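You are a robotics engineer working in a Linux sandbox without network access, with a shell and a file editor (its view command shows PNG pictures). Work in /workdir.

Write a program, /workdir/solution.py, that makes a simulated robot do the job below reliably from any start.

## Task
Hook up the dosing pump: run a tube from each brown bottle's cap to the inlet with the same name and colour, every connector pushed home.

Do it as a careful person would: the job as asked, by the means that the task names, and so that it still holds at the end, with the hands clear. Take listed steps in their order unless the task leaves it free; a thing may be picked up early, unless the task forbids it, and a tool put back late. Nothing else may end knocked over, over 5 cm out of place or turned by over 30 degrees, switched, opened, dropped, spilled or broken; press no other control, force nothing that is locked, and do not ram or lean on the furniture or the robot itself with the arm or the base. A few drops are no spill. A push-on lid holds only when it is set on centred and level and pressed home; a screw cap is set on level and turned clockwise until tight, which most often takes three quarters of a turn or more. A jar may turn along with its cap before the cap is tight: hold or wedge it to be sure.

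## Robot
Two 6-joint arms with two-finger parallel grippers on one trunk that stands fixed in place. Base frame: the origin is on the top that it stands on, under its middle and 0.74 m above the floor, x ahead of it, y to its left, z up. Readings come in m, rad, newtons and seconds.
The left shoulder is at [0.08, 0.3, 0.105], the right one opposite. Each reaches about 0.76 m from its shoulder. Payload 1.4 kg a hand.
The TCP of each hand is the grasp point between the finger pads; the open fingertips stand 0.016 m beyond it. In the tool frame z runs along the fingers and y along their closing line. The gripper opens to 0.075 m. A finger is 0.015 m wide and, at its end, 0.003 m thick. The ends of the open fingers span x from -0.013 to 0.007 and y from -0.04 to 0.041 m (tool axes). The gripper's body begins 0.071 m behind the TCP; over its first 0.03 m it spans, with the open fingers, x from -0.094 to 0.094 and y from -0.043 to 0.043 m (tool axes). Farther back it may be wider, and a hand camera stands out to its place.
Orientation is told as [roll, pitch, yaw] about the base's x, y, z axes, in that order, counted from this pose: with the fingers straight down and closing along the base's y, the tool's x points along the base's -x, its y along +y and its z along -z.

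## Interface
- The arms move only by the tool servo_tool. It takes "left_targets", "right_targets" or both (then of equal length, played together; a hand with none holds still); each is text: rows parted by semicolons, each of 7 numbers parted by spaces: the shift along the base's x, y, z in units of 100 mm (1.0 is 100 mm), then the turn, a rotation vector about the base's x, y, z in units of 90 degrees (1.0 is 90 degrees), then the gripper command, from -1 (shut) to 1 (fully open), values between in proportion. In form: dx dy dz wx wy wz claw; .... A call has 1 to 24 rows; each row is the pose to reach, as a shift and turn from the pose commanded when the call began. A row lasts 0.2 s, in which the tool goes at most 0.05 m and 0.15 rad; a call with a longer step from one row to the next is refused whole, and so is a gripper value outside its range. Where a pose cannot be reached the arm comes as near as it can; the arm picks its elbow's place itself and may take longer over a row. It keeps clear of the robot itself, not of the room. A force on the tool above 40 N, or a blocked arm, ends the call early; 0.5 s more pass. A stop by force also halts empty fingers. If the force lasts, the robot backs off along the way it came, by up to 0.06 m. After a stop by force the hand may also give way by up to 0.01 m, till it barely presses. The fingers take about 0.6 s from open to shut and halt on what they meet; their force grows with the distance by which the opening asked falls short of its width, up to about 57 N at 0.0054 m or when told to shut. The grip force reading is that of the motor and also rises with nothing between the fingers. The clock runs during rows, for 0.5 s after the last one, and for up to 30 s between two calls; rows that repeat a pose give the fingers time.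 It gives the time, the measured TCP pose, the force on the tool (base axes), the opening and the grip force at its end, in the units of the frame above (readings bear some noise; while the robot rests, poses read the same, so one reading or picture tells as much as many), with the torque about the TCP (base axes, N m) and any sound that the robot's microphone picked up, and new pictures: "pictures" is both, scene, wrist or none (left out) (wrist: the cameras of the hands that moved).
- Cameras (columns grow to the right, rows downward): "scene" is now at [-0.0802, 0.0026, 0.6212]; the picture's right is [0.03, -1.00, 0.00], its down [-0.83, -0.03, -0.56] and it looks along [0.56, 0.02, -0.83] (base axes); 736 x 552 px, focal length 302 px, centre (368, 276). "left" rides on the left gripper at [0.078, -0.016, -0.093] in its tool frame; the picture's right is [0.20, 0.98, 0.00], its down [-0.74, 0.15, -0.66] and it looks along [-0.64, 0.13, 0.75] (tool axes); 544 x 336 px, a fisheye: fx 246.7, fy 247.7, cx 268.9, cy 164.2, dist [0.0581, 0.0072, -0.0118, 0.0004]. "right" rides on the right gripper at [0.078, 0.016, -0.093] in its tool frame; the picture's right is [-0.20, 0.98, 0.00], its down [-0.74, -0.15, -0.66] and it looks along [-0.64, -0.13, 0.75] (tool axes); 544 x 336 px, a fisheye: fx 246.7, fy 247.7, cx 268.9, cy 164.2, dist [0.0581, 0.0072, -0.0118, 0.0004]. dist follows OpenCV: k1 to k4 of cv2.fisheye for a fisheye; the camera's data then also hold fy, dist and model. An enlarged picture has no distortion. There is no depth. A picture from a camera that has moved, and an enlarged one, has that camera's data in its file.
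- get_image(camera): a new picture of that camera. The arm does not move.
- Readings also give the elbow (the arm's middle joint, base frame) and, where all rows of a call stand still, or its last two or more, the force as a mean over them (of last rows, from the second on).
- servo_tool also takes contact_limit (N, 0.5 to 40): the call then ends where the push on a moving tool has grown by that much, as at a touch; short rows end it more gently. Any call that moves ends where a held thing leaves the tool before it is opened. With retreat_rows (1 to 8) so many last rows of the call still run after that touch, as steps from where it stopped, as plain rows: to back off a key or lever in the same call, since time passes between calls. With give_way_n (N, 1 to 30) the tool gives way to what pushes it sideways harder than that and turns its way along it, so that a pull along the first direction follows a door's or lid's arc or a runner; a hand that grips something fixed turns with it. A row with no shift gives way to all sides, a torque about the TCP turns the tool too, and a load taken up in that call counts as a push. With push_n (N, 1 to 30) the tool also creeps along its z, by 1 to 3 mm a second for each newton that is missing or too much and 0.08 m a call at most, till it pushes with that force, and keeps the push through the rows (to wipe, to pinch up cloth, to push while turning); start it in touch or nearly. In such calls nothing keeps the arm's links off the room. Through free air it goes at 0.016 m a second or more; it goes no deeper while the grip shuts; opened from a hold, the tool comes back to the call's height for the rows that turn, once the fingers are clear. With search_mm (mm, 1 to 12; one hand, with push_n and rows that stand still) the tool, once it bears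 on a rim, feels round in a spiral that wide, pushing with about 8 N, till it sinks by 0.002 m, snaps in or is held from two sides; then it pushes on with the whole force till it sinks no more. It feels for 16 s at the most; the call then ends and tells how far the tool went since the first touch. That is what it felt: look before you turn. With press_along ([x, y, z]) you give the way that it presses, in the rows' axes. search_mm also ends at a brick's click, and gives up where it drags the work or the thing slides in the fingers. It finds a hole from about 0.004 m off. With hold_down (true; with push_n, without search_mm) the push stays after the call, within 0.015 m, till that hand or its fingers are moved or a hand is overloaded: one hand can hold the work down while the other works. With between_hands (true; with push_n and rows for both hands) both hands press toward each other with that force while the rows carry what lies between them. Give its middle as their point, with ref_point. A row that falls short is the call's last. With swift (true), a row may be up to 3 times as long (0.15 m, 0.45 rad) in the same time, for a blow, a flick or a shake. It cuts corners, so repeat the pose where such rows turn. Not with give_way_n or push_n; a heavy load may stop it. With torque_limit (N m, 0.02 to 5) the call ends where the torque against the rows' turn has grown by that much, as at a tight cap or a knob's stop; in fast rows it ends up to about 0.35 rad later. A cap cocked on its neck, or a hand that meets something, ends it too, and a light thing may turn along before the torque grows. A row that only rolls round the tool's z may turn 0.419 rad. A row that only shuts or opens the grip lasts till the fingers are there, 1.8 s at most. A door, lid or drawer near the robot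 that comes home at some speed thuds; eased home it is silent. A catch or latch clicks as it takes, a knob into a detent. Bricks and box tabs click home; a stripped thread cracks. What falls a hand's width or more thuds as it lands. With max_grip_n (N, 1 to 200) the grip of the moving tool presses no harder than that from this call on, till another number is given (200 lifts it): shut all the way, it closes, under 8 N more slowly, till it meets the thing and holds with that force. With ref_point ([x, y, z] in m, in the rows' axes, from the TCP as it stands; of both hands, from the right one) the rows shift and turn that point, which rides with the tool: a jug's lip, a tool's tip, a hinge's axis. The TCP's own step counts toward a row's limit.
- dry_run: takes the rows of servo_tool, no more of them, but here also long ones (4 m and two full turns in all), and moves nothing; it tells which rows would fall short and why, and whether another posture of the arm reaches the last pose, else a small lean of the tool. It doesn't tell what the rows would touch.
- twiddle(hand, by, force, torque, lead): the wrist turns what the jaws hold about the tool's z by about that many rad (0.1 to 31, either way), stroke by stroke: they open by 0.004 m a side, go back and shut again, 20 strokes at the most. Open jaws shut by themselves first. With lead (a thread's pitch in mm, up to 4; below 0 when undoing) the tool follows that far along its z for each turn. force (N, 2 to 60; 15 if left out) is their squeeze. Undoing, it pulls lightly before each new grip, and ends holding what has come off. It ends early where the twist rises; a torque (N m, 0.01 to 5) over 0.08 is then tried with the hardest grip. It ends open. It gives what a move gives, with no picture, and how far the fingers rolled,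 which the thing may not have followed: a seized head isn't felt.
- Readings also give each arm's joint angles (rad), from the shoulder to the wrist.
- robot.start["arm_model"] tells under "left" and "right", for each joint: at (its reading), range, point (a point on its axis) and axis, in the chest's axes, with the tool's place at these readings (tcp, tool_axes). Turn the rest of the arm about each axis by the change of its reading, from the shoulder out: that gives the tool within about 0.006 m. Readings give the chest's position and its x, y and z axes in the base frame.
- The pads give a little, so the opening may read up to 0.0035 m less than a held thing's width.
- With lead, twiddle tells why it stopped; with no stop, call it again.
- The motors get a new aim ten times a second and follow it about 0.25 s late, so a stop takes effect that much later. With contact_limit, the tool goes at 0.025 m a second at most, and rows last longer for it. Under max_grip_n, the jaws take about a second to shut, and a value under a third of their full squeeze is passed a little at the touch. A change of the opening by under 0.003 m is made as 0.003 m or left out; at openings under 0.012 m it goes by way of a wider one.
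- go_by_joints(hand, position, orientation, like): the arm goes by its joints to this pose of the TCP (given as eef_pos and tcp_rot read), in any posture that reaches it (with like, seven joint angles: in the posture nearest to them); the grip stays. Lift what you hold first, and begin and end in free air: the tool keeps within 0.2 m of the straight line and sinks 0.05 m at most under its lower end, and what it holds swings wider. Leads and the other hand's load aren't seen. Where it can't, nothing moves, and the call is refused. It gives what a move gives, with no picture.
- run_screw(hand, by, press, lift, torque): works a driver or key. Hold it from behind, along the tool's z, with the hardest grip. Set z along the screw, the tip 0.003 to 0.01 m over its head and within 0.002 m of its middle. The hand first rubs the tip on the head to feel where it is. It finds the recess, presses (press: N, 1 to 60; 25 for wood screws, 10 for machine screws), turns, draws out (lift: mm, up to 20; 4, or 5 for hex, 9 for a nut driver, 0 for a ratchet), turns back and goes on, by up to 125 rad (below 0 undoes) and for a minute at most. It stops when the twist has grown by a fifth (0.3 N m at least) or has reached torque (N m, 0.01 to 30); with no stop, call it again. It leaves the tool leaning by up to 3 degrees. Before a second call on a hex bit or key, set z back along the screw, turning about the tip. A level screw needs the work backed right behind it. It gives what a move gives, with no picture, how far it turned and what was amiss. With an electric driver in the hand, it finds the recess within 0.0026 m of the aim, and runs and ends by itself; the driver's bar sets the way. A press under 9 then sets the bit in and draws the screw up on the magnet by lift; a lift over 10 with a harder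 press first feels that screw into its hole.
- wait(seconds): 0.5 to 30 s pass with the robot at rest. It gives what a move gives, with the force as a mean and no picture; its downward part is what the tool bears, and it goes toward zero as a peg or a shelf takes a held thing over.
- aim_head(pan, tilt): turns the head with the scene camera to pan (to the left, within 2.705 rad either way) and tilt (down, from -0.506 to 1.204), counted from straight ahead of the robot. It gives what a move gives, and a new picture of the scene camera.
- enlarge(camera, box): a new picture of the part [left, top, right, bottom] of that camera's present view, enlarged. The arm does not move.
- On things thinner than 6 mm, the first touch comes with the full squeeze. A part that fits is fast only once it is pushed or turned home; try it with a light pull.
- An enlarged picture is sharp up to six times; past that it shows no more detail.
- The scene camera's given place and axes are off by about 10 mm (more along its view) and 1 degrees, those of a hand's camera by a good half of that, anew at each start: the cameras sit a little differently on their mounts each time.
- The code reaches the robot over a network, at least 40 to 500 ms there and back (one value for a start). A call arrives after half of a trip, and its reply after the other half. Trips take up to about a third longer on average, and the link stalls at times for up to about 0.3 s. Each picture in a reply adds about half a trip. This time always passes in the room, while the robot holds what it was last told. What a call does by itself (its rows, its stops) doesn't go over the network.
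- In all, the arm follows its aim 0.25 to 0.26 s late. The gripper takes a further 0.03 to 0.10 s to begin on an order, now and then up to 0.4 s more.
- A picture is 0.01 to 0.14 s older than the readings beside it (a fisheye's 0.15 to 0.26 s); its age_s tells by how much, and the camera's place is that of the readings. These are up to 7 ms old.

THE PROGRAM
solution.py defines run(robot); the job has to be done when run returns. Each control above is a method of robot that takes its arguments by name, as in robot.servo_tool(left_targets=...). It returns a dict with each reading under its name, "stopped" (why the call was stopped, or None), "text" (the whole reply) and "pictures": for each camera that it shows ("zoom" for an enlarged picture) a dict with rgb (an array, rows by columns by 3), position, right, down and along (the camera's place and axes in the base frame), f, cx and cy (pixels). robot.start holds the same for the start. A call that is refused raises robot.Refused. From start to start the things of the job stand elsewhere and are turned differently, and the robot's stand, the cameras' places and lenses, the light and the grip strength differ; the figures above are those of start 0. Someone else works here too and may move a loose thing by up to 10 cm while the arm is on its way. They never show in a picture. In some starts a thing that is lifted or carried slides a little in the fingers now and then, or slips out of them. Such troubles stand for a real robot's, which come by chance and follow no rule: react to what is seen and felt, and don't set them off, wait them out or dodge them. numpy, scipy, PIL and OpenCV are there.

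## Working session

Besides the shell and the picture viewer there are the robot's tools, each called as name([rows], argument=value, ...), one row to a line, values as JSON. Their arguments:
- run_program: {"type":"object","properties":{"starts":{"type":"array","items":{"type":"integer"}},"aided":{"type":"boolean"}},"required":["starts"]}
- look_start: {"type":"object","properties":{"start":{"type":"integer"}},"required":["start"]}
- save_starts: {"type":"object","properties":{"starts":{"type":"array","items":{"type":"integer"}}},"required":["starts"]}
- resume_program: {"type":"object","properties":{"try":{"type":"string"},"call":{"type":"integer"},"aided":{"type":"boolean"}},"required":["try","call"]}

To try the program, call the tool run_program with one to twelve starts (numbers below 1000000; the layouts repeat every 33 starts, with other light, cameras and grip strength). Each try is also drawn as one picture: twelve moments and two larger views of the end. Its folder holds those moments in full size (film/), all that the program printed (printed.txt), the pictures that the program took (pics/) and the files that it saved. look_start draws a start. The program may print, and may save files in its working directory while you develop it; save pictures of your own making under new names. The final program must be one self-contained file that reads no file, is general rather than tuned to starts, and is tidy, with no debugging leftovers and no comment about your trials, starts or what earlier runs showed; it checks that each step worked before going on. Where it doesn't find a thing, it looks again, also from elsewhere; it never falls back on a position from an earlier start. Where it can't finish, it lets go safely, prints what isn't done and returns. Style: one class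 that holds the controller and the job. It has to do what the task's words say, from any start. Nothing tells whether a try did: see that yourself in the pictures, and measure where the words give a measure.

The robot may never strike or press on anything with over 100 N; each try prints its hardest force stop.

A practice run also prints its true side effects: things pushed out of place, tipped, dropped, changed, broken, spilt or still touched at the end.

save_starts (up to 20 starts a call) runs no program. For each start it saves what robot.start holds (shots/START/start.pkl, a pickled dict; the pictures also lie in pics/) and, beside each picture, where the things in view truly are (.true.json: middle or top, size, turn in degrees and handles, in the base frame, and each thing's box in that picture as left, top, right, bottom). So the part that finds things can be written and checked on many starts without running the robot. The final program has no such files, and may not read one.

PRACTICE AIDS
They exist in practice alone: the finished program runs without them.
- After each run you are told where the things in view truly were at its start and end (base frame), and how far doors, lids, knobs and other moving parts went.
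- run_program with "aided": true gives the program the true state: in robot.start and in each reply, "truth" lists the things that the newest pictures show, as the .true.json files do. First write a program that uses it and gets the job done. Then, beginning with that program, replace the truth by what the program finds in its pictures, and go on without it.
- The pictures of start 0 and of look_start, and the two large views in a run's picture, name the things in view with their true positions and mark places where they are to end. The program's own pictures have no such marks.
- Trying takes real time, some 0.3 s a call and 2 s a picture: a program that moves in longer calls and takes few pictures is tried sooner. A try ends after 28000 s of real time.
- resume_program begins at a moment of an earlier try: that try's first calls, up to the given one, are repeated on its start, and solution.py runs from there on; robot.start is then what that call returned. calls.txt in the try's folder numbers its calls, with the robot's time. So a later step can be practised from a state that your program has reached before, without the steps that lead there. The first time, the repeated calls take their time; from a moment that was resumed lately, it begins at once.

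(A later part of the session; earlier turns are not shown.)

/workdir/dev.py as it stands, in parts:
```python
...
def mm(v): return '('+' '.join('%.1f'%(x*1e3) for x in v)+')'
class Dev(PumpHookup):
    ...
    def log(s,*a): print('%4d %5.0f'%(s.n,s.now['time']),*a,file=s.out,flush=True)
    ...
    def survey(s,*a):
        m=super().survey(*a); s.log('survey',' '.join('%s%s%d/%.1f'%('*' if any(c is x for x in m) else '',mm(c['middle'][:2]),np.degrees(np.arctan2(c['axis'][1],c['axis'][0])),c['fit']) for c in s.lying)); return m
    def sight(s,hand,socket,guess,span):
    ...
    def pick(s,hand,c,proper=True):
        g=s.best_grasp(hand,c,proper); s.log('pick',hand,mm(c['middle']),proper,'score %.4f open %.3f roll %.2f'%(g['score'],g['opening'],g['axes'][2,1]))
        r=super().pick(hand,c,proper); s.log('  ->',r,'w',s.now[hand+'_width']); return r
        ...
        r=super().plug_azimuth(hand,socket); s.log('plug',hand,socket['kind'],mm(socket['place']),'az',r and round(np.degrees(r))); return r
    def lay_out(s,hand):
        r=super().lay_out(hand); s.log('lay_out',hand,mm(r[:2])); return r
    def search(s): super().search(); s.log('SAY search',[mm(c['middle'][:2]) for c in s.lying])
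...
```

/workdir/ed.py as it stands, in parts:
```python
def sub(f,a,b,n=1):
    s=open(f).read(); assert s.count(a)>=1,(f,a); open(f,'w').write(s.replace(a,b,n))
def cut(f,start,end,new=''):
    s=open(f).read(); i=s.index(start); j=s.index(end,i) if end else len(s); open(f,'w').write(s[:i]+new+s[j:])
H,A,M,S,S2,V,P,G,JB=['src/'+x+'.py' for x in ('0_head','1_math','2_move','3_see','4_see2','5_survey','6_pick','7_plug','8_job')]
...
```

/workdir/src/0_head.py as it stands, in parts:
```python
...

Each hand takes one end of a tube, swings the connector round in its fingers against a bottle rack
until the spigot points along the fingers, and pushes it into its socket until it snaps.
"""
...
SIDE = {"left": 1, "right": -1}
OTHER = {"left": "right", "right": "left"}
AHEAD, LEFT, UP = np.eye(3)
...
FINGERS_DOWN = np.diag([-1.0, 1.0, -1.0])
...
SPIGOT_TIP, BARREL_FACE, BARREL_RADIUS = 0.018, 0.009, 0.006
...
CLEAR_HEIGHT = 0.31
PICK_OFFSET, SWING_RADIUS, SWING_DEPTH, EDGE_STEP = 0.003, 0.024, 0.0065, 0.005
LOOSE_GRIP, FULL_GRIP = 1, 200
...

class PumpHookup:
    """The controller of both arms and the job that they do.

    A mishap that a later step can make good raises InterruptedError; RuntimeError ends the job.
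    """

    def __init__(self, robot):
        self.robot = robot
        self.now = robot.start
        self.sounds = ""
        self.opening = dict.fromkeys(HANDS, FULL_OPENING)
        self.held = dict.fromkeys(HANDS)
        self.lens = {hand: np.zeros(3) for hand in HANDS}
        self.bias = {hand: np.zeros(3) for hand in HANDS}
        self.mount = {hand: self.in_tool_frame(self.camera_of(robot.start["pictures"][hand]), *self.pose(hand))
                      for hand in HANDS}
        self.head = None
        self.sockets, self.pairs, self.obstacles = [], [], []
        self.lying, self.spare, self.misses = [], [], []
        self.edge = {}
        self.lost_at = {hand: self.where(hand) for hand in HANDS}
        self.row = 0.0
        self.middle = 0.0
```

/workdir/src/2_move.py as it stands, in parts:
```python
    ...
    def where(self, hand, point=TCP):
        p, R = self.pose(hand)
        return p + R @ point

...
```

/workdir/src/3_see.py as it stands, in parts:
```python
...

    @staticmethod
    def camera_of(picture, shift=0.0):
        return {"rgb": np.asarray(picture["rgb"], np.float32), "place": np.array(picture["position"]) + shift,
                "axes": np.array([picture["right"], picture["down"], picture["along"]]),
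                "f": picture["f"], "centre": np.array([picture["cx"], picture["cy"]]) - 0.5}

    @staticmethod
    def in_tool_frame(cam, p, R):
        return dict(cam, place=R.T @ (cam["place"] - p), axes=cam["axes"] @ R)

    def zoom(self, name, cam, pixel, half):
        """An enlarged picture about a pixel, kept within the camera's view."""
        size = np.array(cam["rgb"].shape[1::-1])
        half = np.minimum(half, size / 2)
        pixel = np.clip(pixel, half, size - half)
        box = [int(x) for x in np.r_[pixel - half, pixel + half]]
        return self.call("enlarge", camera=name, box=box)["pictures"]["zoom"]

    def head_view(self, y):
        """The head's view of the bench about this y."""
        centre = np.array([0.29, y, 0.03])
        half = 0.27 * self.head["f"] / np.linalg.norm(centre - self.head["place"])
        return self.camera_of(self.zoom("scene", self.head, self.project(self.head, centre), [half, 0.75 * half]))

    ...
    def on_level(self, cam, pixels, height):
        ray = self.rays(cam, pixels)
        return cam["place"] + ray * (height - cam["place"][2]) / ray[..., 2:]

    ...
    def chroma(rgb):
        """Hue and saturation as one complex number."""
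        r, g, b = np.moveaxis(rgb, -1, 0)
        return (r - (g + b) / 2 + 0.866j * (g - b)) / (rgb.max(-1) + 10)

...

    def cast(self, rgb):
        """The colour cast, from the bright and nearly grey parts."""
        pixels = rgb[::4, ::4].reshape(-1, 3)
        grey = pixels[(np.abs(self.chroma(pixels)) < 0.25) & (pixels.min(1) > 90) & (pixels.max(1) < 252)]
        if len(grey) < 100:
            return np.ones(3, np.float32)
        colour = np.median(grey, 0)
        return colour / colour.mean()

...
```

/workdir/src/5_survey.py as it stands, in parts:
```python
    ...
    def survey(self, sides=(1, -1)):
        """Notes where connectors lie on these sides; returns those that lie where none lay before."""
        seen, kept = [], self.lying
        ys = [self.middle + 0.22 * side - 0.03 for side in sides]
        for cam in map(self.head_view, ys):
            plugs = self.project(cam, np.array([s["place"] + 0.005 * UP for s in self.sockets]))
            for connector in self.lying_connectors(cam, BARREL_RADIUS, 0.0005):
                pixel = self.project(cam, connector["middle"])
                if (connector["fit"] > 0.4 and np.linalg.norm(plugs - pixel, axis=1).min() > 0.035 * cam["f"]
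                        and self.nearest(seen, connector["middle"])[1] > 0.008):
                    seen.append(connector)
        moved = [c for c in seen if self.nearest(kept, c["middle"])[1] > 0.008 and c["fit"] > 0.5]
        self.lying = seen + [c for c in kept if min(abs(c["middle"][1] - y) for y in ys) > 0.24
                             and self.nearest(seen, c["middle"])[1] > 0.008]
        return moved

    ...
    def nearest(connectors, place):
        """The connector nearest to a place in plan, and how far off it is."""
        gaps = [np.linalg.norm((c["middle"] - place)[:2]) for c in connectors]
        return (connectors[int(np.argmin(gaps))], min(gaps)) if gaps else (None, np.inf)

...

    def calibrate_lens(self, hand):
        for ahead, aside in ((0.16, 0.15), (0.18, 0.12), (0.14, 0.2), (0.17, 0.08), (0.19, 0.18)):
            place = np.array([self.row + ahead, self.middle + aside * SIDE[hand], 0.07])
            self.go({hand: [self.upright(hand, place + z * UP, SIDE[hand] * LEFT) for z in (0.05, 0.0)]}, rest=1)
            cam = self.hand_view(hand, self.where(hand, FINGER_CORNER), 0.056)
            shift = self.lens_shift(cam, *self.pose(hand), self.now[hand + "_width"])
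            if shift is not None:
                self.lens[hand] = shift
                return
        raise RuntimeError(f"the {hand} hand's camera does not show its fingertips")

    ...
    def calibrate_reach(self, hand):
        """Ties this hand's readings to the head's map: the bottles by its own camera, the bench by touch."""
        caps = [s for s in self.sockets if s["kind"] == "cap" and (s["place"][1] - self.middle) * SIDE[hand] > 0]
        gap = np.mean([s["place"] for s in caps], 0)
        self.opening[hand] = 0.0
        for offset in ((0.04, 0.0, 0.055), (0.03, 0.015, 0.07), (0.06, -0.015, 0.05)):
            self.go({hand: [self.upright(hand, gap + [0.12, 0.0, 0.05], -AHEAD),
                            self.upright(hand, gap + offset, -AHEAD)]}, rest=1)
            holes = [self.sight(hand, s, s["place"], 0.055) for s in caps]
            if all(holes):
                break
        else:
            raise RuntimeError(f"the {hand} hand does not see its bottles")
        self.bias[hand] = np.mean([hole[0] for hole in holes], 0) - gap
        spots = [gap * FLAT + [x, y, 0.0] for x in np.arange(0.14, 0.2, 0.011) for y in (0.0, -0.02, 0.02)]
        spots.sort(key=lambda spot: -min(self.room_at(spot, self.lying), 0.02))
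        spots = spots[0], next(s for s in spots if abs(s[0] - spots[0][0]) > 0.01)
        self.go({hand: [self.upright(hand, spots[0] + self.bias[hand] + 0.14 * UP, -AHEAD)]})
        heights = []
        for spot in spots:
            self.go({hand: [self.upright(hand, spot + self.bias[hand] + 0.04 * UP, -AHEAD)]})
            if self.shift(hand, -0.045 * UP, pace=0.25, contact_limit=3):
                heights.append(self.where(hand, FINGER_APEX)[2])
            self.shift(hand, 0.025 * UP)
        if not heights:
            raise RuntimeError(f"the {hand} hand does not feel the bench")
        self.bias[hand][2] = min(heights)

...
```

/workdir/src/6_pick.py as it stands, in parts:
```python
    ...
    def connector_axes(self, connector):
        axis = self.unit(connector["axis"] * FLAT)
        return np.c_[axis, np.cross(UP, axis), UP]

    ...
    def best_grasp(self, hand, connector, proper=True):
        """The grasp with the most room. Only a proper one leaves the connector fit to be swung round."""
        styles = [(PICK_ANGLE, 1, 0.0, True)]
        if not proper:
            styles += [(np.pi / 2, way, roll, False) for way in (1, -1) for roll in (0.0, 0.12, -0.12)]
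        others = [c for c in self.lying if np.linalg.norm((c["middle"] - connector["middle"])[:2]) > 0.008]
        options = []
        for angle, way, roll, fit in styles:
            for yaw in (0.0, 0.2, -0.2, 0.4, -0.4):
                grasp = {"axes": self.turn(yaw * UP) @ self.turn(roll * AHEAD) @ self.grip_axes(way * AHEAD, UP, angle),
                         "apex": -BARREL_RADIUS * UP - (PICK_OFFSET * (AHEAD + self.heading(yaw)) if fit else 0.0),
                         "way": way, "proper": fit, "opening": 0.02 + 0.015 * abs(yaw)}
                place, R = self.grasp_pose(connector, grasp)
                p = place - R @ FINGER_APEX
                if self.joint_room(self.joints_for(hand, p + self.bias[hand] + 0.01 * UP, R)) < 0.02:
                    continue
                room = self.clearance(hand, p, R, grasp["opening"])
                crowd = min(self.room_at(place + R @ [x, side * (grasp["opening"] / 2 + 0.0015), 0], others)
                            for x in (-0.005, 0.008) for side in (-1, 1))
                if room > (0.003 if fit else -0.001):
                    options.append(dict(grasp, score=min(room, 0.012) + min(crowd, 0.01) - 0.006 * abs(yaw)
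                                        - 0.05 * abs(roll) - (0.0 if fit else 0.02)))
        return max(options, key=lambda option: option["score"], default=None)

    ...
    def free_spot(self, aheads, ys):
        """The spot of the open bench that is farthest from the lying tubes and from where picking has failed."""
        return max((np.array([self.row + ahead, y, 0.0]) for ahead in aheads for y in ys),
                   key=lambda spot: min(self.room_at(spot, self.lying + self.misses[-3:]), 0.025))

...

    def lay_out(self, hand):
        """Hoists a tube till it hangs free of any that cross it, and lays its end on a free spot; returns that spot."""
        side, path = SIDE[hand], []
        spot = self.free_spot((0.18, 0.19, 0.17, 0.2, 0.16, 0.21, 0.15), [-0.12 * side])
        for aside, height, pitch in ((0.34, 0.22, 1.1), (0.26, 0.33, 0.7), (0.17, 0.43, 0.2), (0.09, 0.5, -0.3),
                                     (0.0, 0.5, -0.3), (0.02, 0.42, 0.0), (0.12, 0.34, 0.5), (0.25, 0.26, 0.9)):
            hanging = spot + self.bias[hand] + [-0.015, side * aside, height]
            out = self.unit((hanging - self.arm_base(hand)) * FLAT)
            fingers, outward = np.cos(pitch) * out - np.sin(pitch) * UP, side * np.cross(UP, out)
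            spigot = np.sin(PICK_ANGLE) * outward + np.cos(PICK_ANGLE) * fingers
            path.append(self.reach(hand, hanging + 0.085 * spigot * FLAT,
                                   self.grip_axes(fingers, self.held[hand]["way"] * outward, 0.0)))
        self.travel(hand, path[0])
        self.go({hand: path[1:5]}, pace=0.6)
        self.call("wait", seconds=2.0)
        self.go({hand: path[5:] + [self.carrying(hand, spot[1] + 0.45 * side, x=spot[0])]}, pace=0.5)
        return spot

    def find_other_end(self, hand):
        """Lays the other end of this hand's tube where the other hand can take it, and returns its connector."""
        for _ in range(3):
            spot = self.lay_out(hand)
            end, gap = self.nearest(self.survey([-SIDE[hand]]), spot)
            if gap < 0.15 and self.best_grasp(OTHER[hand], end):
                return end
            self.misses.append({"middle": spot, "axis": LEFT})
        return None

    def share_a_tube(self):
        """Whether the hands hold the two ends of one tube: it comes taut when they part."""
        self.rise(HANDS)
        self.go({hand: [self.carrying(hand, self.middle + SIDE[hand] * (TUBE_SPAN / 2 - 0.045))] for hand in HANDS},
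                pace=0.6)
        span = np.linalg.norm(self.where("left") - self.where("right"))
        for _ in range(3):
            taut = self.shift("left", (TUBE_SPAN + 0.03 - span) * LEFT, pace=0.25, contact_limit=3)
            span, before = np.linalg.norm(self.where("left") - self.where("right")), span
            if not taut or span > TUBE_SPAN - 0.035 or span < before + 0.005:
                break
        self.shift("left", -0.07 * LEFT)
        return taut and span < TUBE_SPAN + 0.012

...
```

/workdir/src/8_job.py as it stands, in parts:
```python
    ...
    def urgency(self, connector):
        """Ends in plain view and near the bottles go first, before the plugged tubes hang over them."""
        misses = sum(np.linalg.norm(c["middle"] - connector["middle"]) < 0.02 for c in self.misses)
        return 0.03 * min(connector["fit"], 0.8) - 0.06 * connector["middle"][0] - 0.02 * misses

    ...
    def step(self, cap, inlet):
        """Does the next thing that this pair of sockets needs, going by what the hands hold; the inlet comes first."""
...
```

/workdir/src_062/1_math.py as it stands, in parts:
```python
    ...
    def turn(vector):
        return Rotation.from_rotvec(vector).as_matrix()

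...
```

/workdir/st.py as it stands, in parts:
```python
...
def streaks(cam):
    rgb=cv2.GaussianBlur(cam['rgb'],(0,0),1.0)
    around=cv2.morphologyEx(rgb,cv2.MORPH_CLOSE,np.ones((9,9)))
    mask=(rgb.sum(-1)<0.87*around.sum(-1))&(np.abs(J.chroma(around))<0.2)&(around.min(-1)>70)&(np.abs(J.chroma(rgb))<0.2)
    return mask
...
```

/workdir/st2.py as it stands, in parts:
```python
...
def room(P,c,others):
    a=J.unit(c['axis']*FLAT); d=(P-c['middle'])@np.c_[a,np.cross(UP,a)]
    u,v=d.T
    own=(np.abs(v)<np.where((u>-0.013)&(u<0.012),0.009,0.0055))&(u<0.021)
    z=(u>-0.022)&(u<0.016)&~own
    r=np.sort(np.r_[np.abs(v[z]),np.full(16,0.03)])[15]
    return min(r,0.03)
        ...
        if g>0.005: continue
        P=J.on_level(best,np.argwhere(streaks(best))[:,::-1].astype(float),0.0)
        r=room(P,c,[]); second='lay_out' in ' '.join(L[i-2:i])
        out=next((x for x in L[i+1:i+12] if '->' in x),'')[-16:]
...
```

View /workdir/v/a.png

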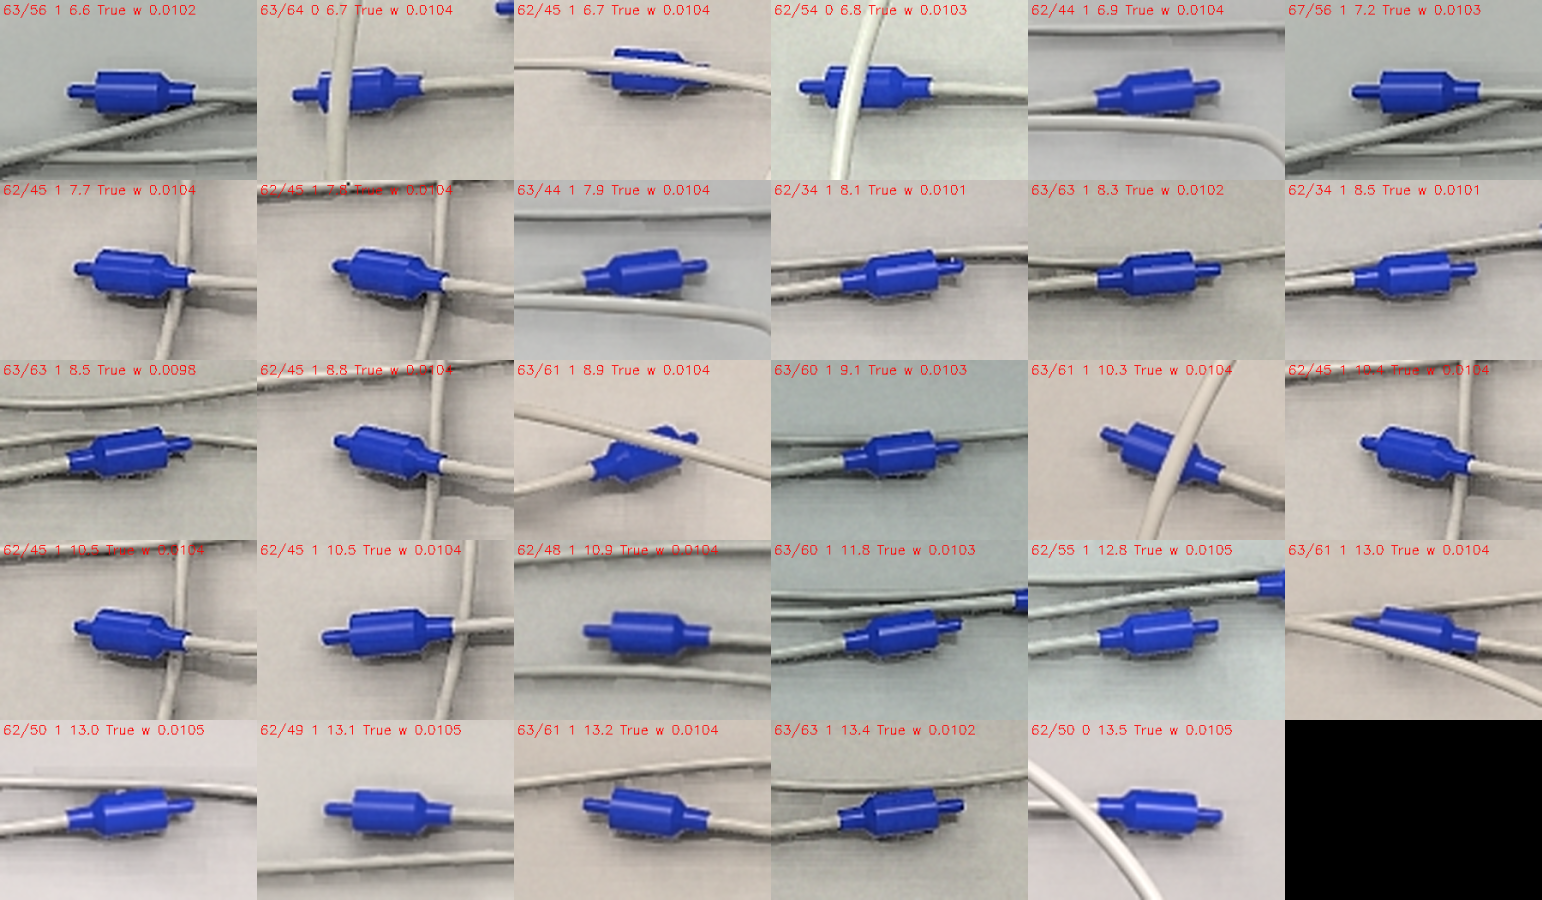

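```bash
cd /workdir && cp -r src src_067 && sed -n 140,166p src/3_see.py && cat ed.py && python3 - <<'E'
from ed import *
sub(S,'''    def cast(self, rgb):''','''    def tube_shadows(self, cam):
        """Points of the bench where tubes lie across the view: pale as the bench, they show by a thin shadow."""
        rgb = cv2.GaussianBlur(cam["rgb"], (0, 0), 1.0)
        around = cv2.morphologyEx(rgb, cv2.MORPH_CLOSE, np.ones((9, 1)))
        grey = (np.abs(self.chroma(rgb)) < 0.2) & (np.abs(self.chroma(around)) < 0.2) & (around.min(-1) > 70)
        return self.on_level(cam, np.argwhere(grey & (rgb.sum(-1) < 0.87 * around.sum(-1)))[:, ::-1], 0.0)

    def cast(self, rgb):''')
sub(H,'''        self.lying, self.spare, self.misses = [], [], []
''','''        self.lying, self.spare, self.misses = [], [], []
        self.tubes = np.zeros((0, 3))
''')
sub(V,'''        """Notes where connectors lie on these sides; returns those that lie where none lay before."""
        seen, kept = [], self.lying
        ys = [self.middle + 0.22 * side - 0.03 for side in sides]
        for cam in map(self.head_view, ys):
''','''        """Notes where tubes and connectors lie on these sides; returns the connectors that lie where none lay."""
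        seen, kept = [], self.lying
        ys = [self.middle + 0.22 * side - 0.03 for side in sides]
        for y in ys:
            cam = self.head_view(y)
            self.tubes = np.vstack([self.tubes[np.abs(self.tubes[:, 1] - y) > 0.24], self.tube_shadows(cam)])
''')
cut(V,'''    @staticmethod
    def room_at''','''    def calibrate_lens''','''    @staticmethod
    def gap_to(connectors, place):
        """How far a place is, in plan, from the bodies of these connectors."""
        gaps = [np.linalg.norm((c["middle"] + np.clip((place - c["middle"]) @ c["axis"], -0.02, 0.012) * c["axis"]
                                - place)[:2]) for c in connectors]
        return min(gaps, default=1.0) - BARREL_RADIUS

    def room_at(self, place):
        """How far a place is, in plan, from the tubes and connectors on the bench; a few specks do not count."""
        gaps = np.r_[np.linalg.norm((self.tubes - place)[:, :2], axis=1), np.ones(6)]
        return min(np.sort(gaps)[5], self.gap_to(self.lying, place))

    def elbow_room(self, connector):
        """How far from a connector's axis the next tube or connector passes, where the fingers will come down."""
        along, aside, _ = ((self.tubes - connector["middle"]) @ self.connector_axes(connector)).T
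        own = np.abs(aside) < np.where(np.abs(along) < 0.0125, 0.009, 0.0055)
        gaps = np.r_[np.abs(aside[(along > -0.022) & (along < 0.016) & ~own]), np.ones(16)]
        return min(np.sort(gaps)[15], self.gap_to([c for c in self.lying if c is not connector], connector["middle"]))

''')
sub(V,'self.room_at(spot, self.lying), 0.02','self.room_at(spot), 0.02')
sub(P,'''        others = [c for c in self.lying if np.linalg.norm((c["middle"] - connector["middle"])[:2]) > 0.008]
''','')
cut(P,'''                crowd = min(''','''        return max(options''','''                if room > (0.003 if fit else -0.001):
                    options.append(dict(grasp, score=min(room, 0.012) - 0.006 * abs(yaw) - 0.05 * abs(roll)
                                        - (0.0 if fit else 0.02)))
''')
sub(P,'''min(self.room_at(spot, self.lying + self.misses[-3:]), 0.025))''','''min(self.room_at(spot), self.gap_to(self.misses[-3:], spot), 0.035))''')
sub(P,'''    def lay_out(self, hand):
        """Hoists a tube till it hangs free of any that cross it, and lays its end on a free spot; returns that spot."""
        side, path = SIDE[hand], []
        spot = self.free_spot((0.18, 0.19, 0.17, 0.2, 0.16, 0.21, 0.15), [-0.12 * side])
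''','''    def lay_out(self, hand, spot):
        """Hoists a tube till it hangs free of any that cross it, and lays its end down near a spot."""
        side, path = SIDE[hand], []
''')
sub(P,'[-0.015, side * aside, height]','[-0.023, side * aside, height]')
cut(P,'''        return spot

    def find_other_end''','''    def share_a_tube''','''
    def find_other_end(self, hand):
        """Lays the other end of this hand's tube where the other hand can take it alone, and returns its connector."""
        drift = 0.0
        for needed in (FINGER_ROOM, FINGER_ROOM, 0.8 * FINGER_ROOM, -np.inf):
            spot = self.free_spot((0.18, 0.19, 0.17, 0.2, 0.16, 0.21, 0.15), [-0.12 * SIDE[hand]])
            self.lay_out(hand, spot - drift * AHEAD)
            end, gap = self.nearest(self.survey([-SIDE[hand]]), spot)
            if gap > 0.15 or not self.best_grasp(OTHER[hand], end):
                self.misses.append({"middle": spot, "axis": LEFT})
            elif self.elbow_room(end) > needed:
                return end
            if gap < 0.15:
                drift = np.clip(drift + 0.7 * (end["middle"] - spot)[0], -0.025, 0.025)
                self.lying = [c for c in self.lying if c is not end]
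        return None

''')
sub(JB,'''        """Ends in plain view and near the bottles go first, before the plugged tubes hang over them."""''','''        """Ends in plain view, clear of other tubes and near the bottles go first, before plugged tubes hang there."""''')
sub(JB,'''        return 0.03 * min(connector["fit"], 0.8) - 0.06 * connector["middle"][0] - 0.02 * misses''','''        return (0.03 * min(connector["fit"], 0.8) + 1.5 * min(self.elbow_room(connector), FINGER_ROOM + 0.002)
                - 0.06 * connector["middle"][0] - 0.02 * misses)''')
cut(H,'PICK_OFFSET, SWING_RADIUS','''

class PumpHookup''','''# How far behind the barrel's middle the fingertips come down, and how far from its axis they take up room.
PICK_OFFSET, FINGER_ROOM = 0.003, 0.0135
# At the bench's edge: the tool's axes, the spigot's reach from where it turns, its depth, and the length of a step.
EDGE_AXES = Rotation.from_rotvec(-0.44 * LEFT).as_matrix() @ FINGERS_DOWN
SWING_RADIUS, SWING_DEPTH, EDGE_STEP = 0.024, 0.0065, 0.005
# Limits of the grip (N): in the loose one a connector can turn.
LOOSE_GRIP, FULL_GRIP = 1, 200
''')
sub(H,'''Each hand takes one end of a tube, swings the connector round in its fingers against a bottle rack
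until the spigot points along the fingers, and pushes it into its socket until it snaps.''','''Each hand takes one end of a tube, swings the connector round in its fingers against the bench's edge
until the spigot points along the fingers, and pushes it into its socket until it snaps.''')
sub(D,'''    def lay_out(s,hand):
        r=super().lay_out(hand); s.log('lay_out',hand,mm(r[:2])); return r''','''    def lay_out(s,hand,spot):
        super().lay_out(hand,spot); s.log('lay_out',hand,mm(spot[:2]))''')
sub(D,"""'%s%s%d/%.1f'%('*' if any(c is x for x in m) else '',mm(c['middle'][:2]),np.degrees(np.arctan2(c['axis'][1],c['axis'][0])),c['fit'])""","""'%s%s%d/%.1f/r%.0f'%('*' if any(c is x for x in m) else '',mm(c['middle'][:2]),np.degrees(np.arctan2(c['axis'][1],c['axis'][0])),c['fit'],min(99,1e3*s.elbow_room(c)))""")
sub(D,"""'score %.4f open %.3f roll %.2f'%(g['score'],g['opening'],g['axes'][2,1])""","""'score %.4f open %.3f roll %.2f room %.1f'%(g['score'],g['opening'],g['axes'][2,1],min(99,1e3*s.elbow_room(c)))""")
E
python3 mk.py; python3 - <<'E'
import re
s=open('/workdir/st2.py').read()
s=s.replace("P=J.on_level(best,np.argwhere(streaks(best))[:,::-1].astype(float),0.0)\n        r=room(P,c,[])","J.tubes=J.tube_shadows(best); J.lying=[]\n        r=J.elbow_room(c)")
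open('/workdir/st2.py','w').write(s)
E
cd /workdir && python3 st2.py
```

```text
    def lying_connectors(self, cam, level, slack):
        """All connectors that lie about level at a height that is known within `slack`."""
        found = []
        size = cam["f"] / np.linalg.norm(self.on_level(cam, cam["centre"], level) - cam["place"])
        for blob in self.blue_blobs(cam, 70e-6 * size**2, shadows=True):
            if blob["cut"]:
                continue
            m = blob["moments"]
            pixel = np.array([m["m10"], m["m01"]]) / m["m00"]
            if self.rays(cam, pixel)[2] > -0.3:
                continue
            flat = self.on_level(cam, blob["edge"], level)
            middle = self.on_level(cam, pixel, level)
            axis = np.linalg.svd(flat - middle, full_matrices=False)[2][0]
            if not 0.02 < np.ptp(flat @ axis) < 0.056:
                continue
            grain = max(0.00025, 0.5 / size)
            fits = [self.fit_connector(cam, blob["edge"], middle, sign * axis,
                                       lambda c, a: [(c[2] - level) / slack, a[2] / 0.04], (3 * grain, grain))
                    for sign in (1, -1)]
            middle, axis, gap = min(fits, key=lambda fit: np.log1p((fit[2] / grain) ** 2).mean())
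            found.append({"middle": middle, "axis": axis, "fit": (np.abs(gap) < 2 * grain).mean()})
        return found

    # ---------------------------------------------------------------- seeing sockets

    def sockets_in(self, cam, level):
def sub(f,a,b,n=1):
    s=open(f).read(); assert s.count(a)>=1,(f,a); open(f,'w').write(s.replace(a,b,n))
def cut(f,start,end,new=''):
    s=open(f).read(); i=s.index(start); j=s.index(end,i) if end else len(s); open(f,'w').write(s[:i]+new+s[j:])
H,A,M,S,S2,V,P,G,JB=['src/'+x+'.py' for x in ('0_head','1_math','2_move','3_see','4_see2','5_survey','6_pick','7_plug','8_job')]
D='dev.py'
built 1526
0 131 [ 2  0 27  0  3  8 16]
1 110 [ 2  9  1  7 11  8 38]
```

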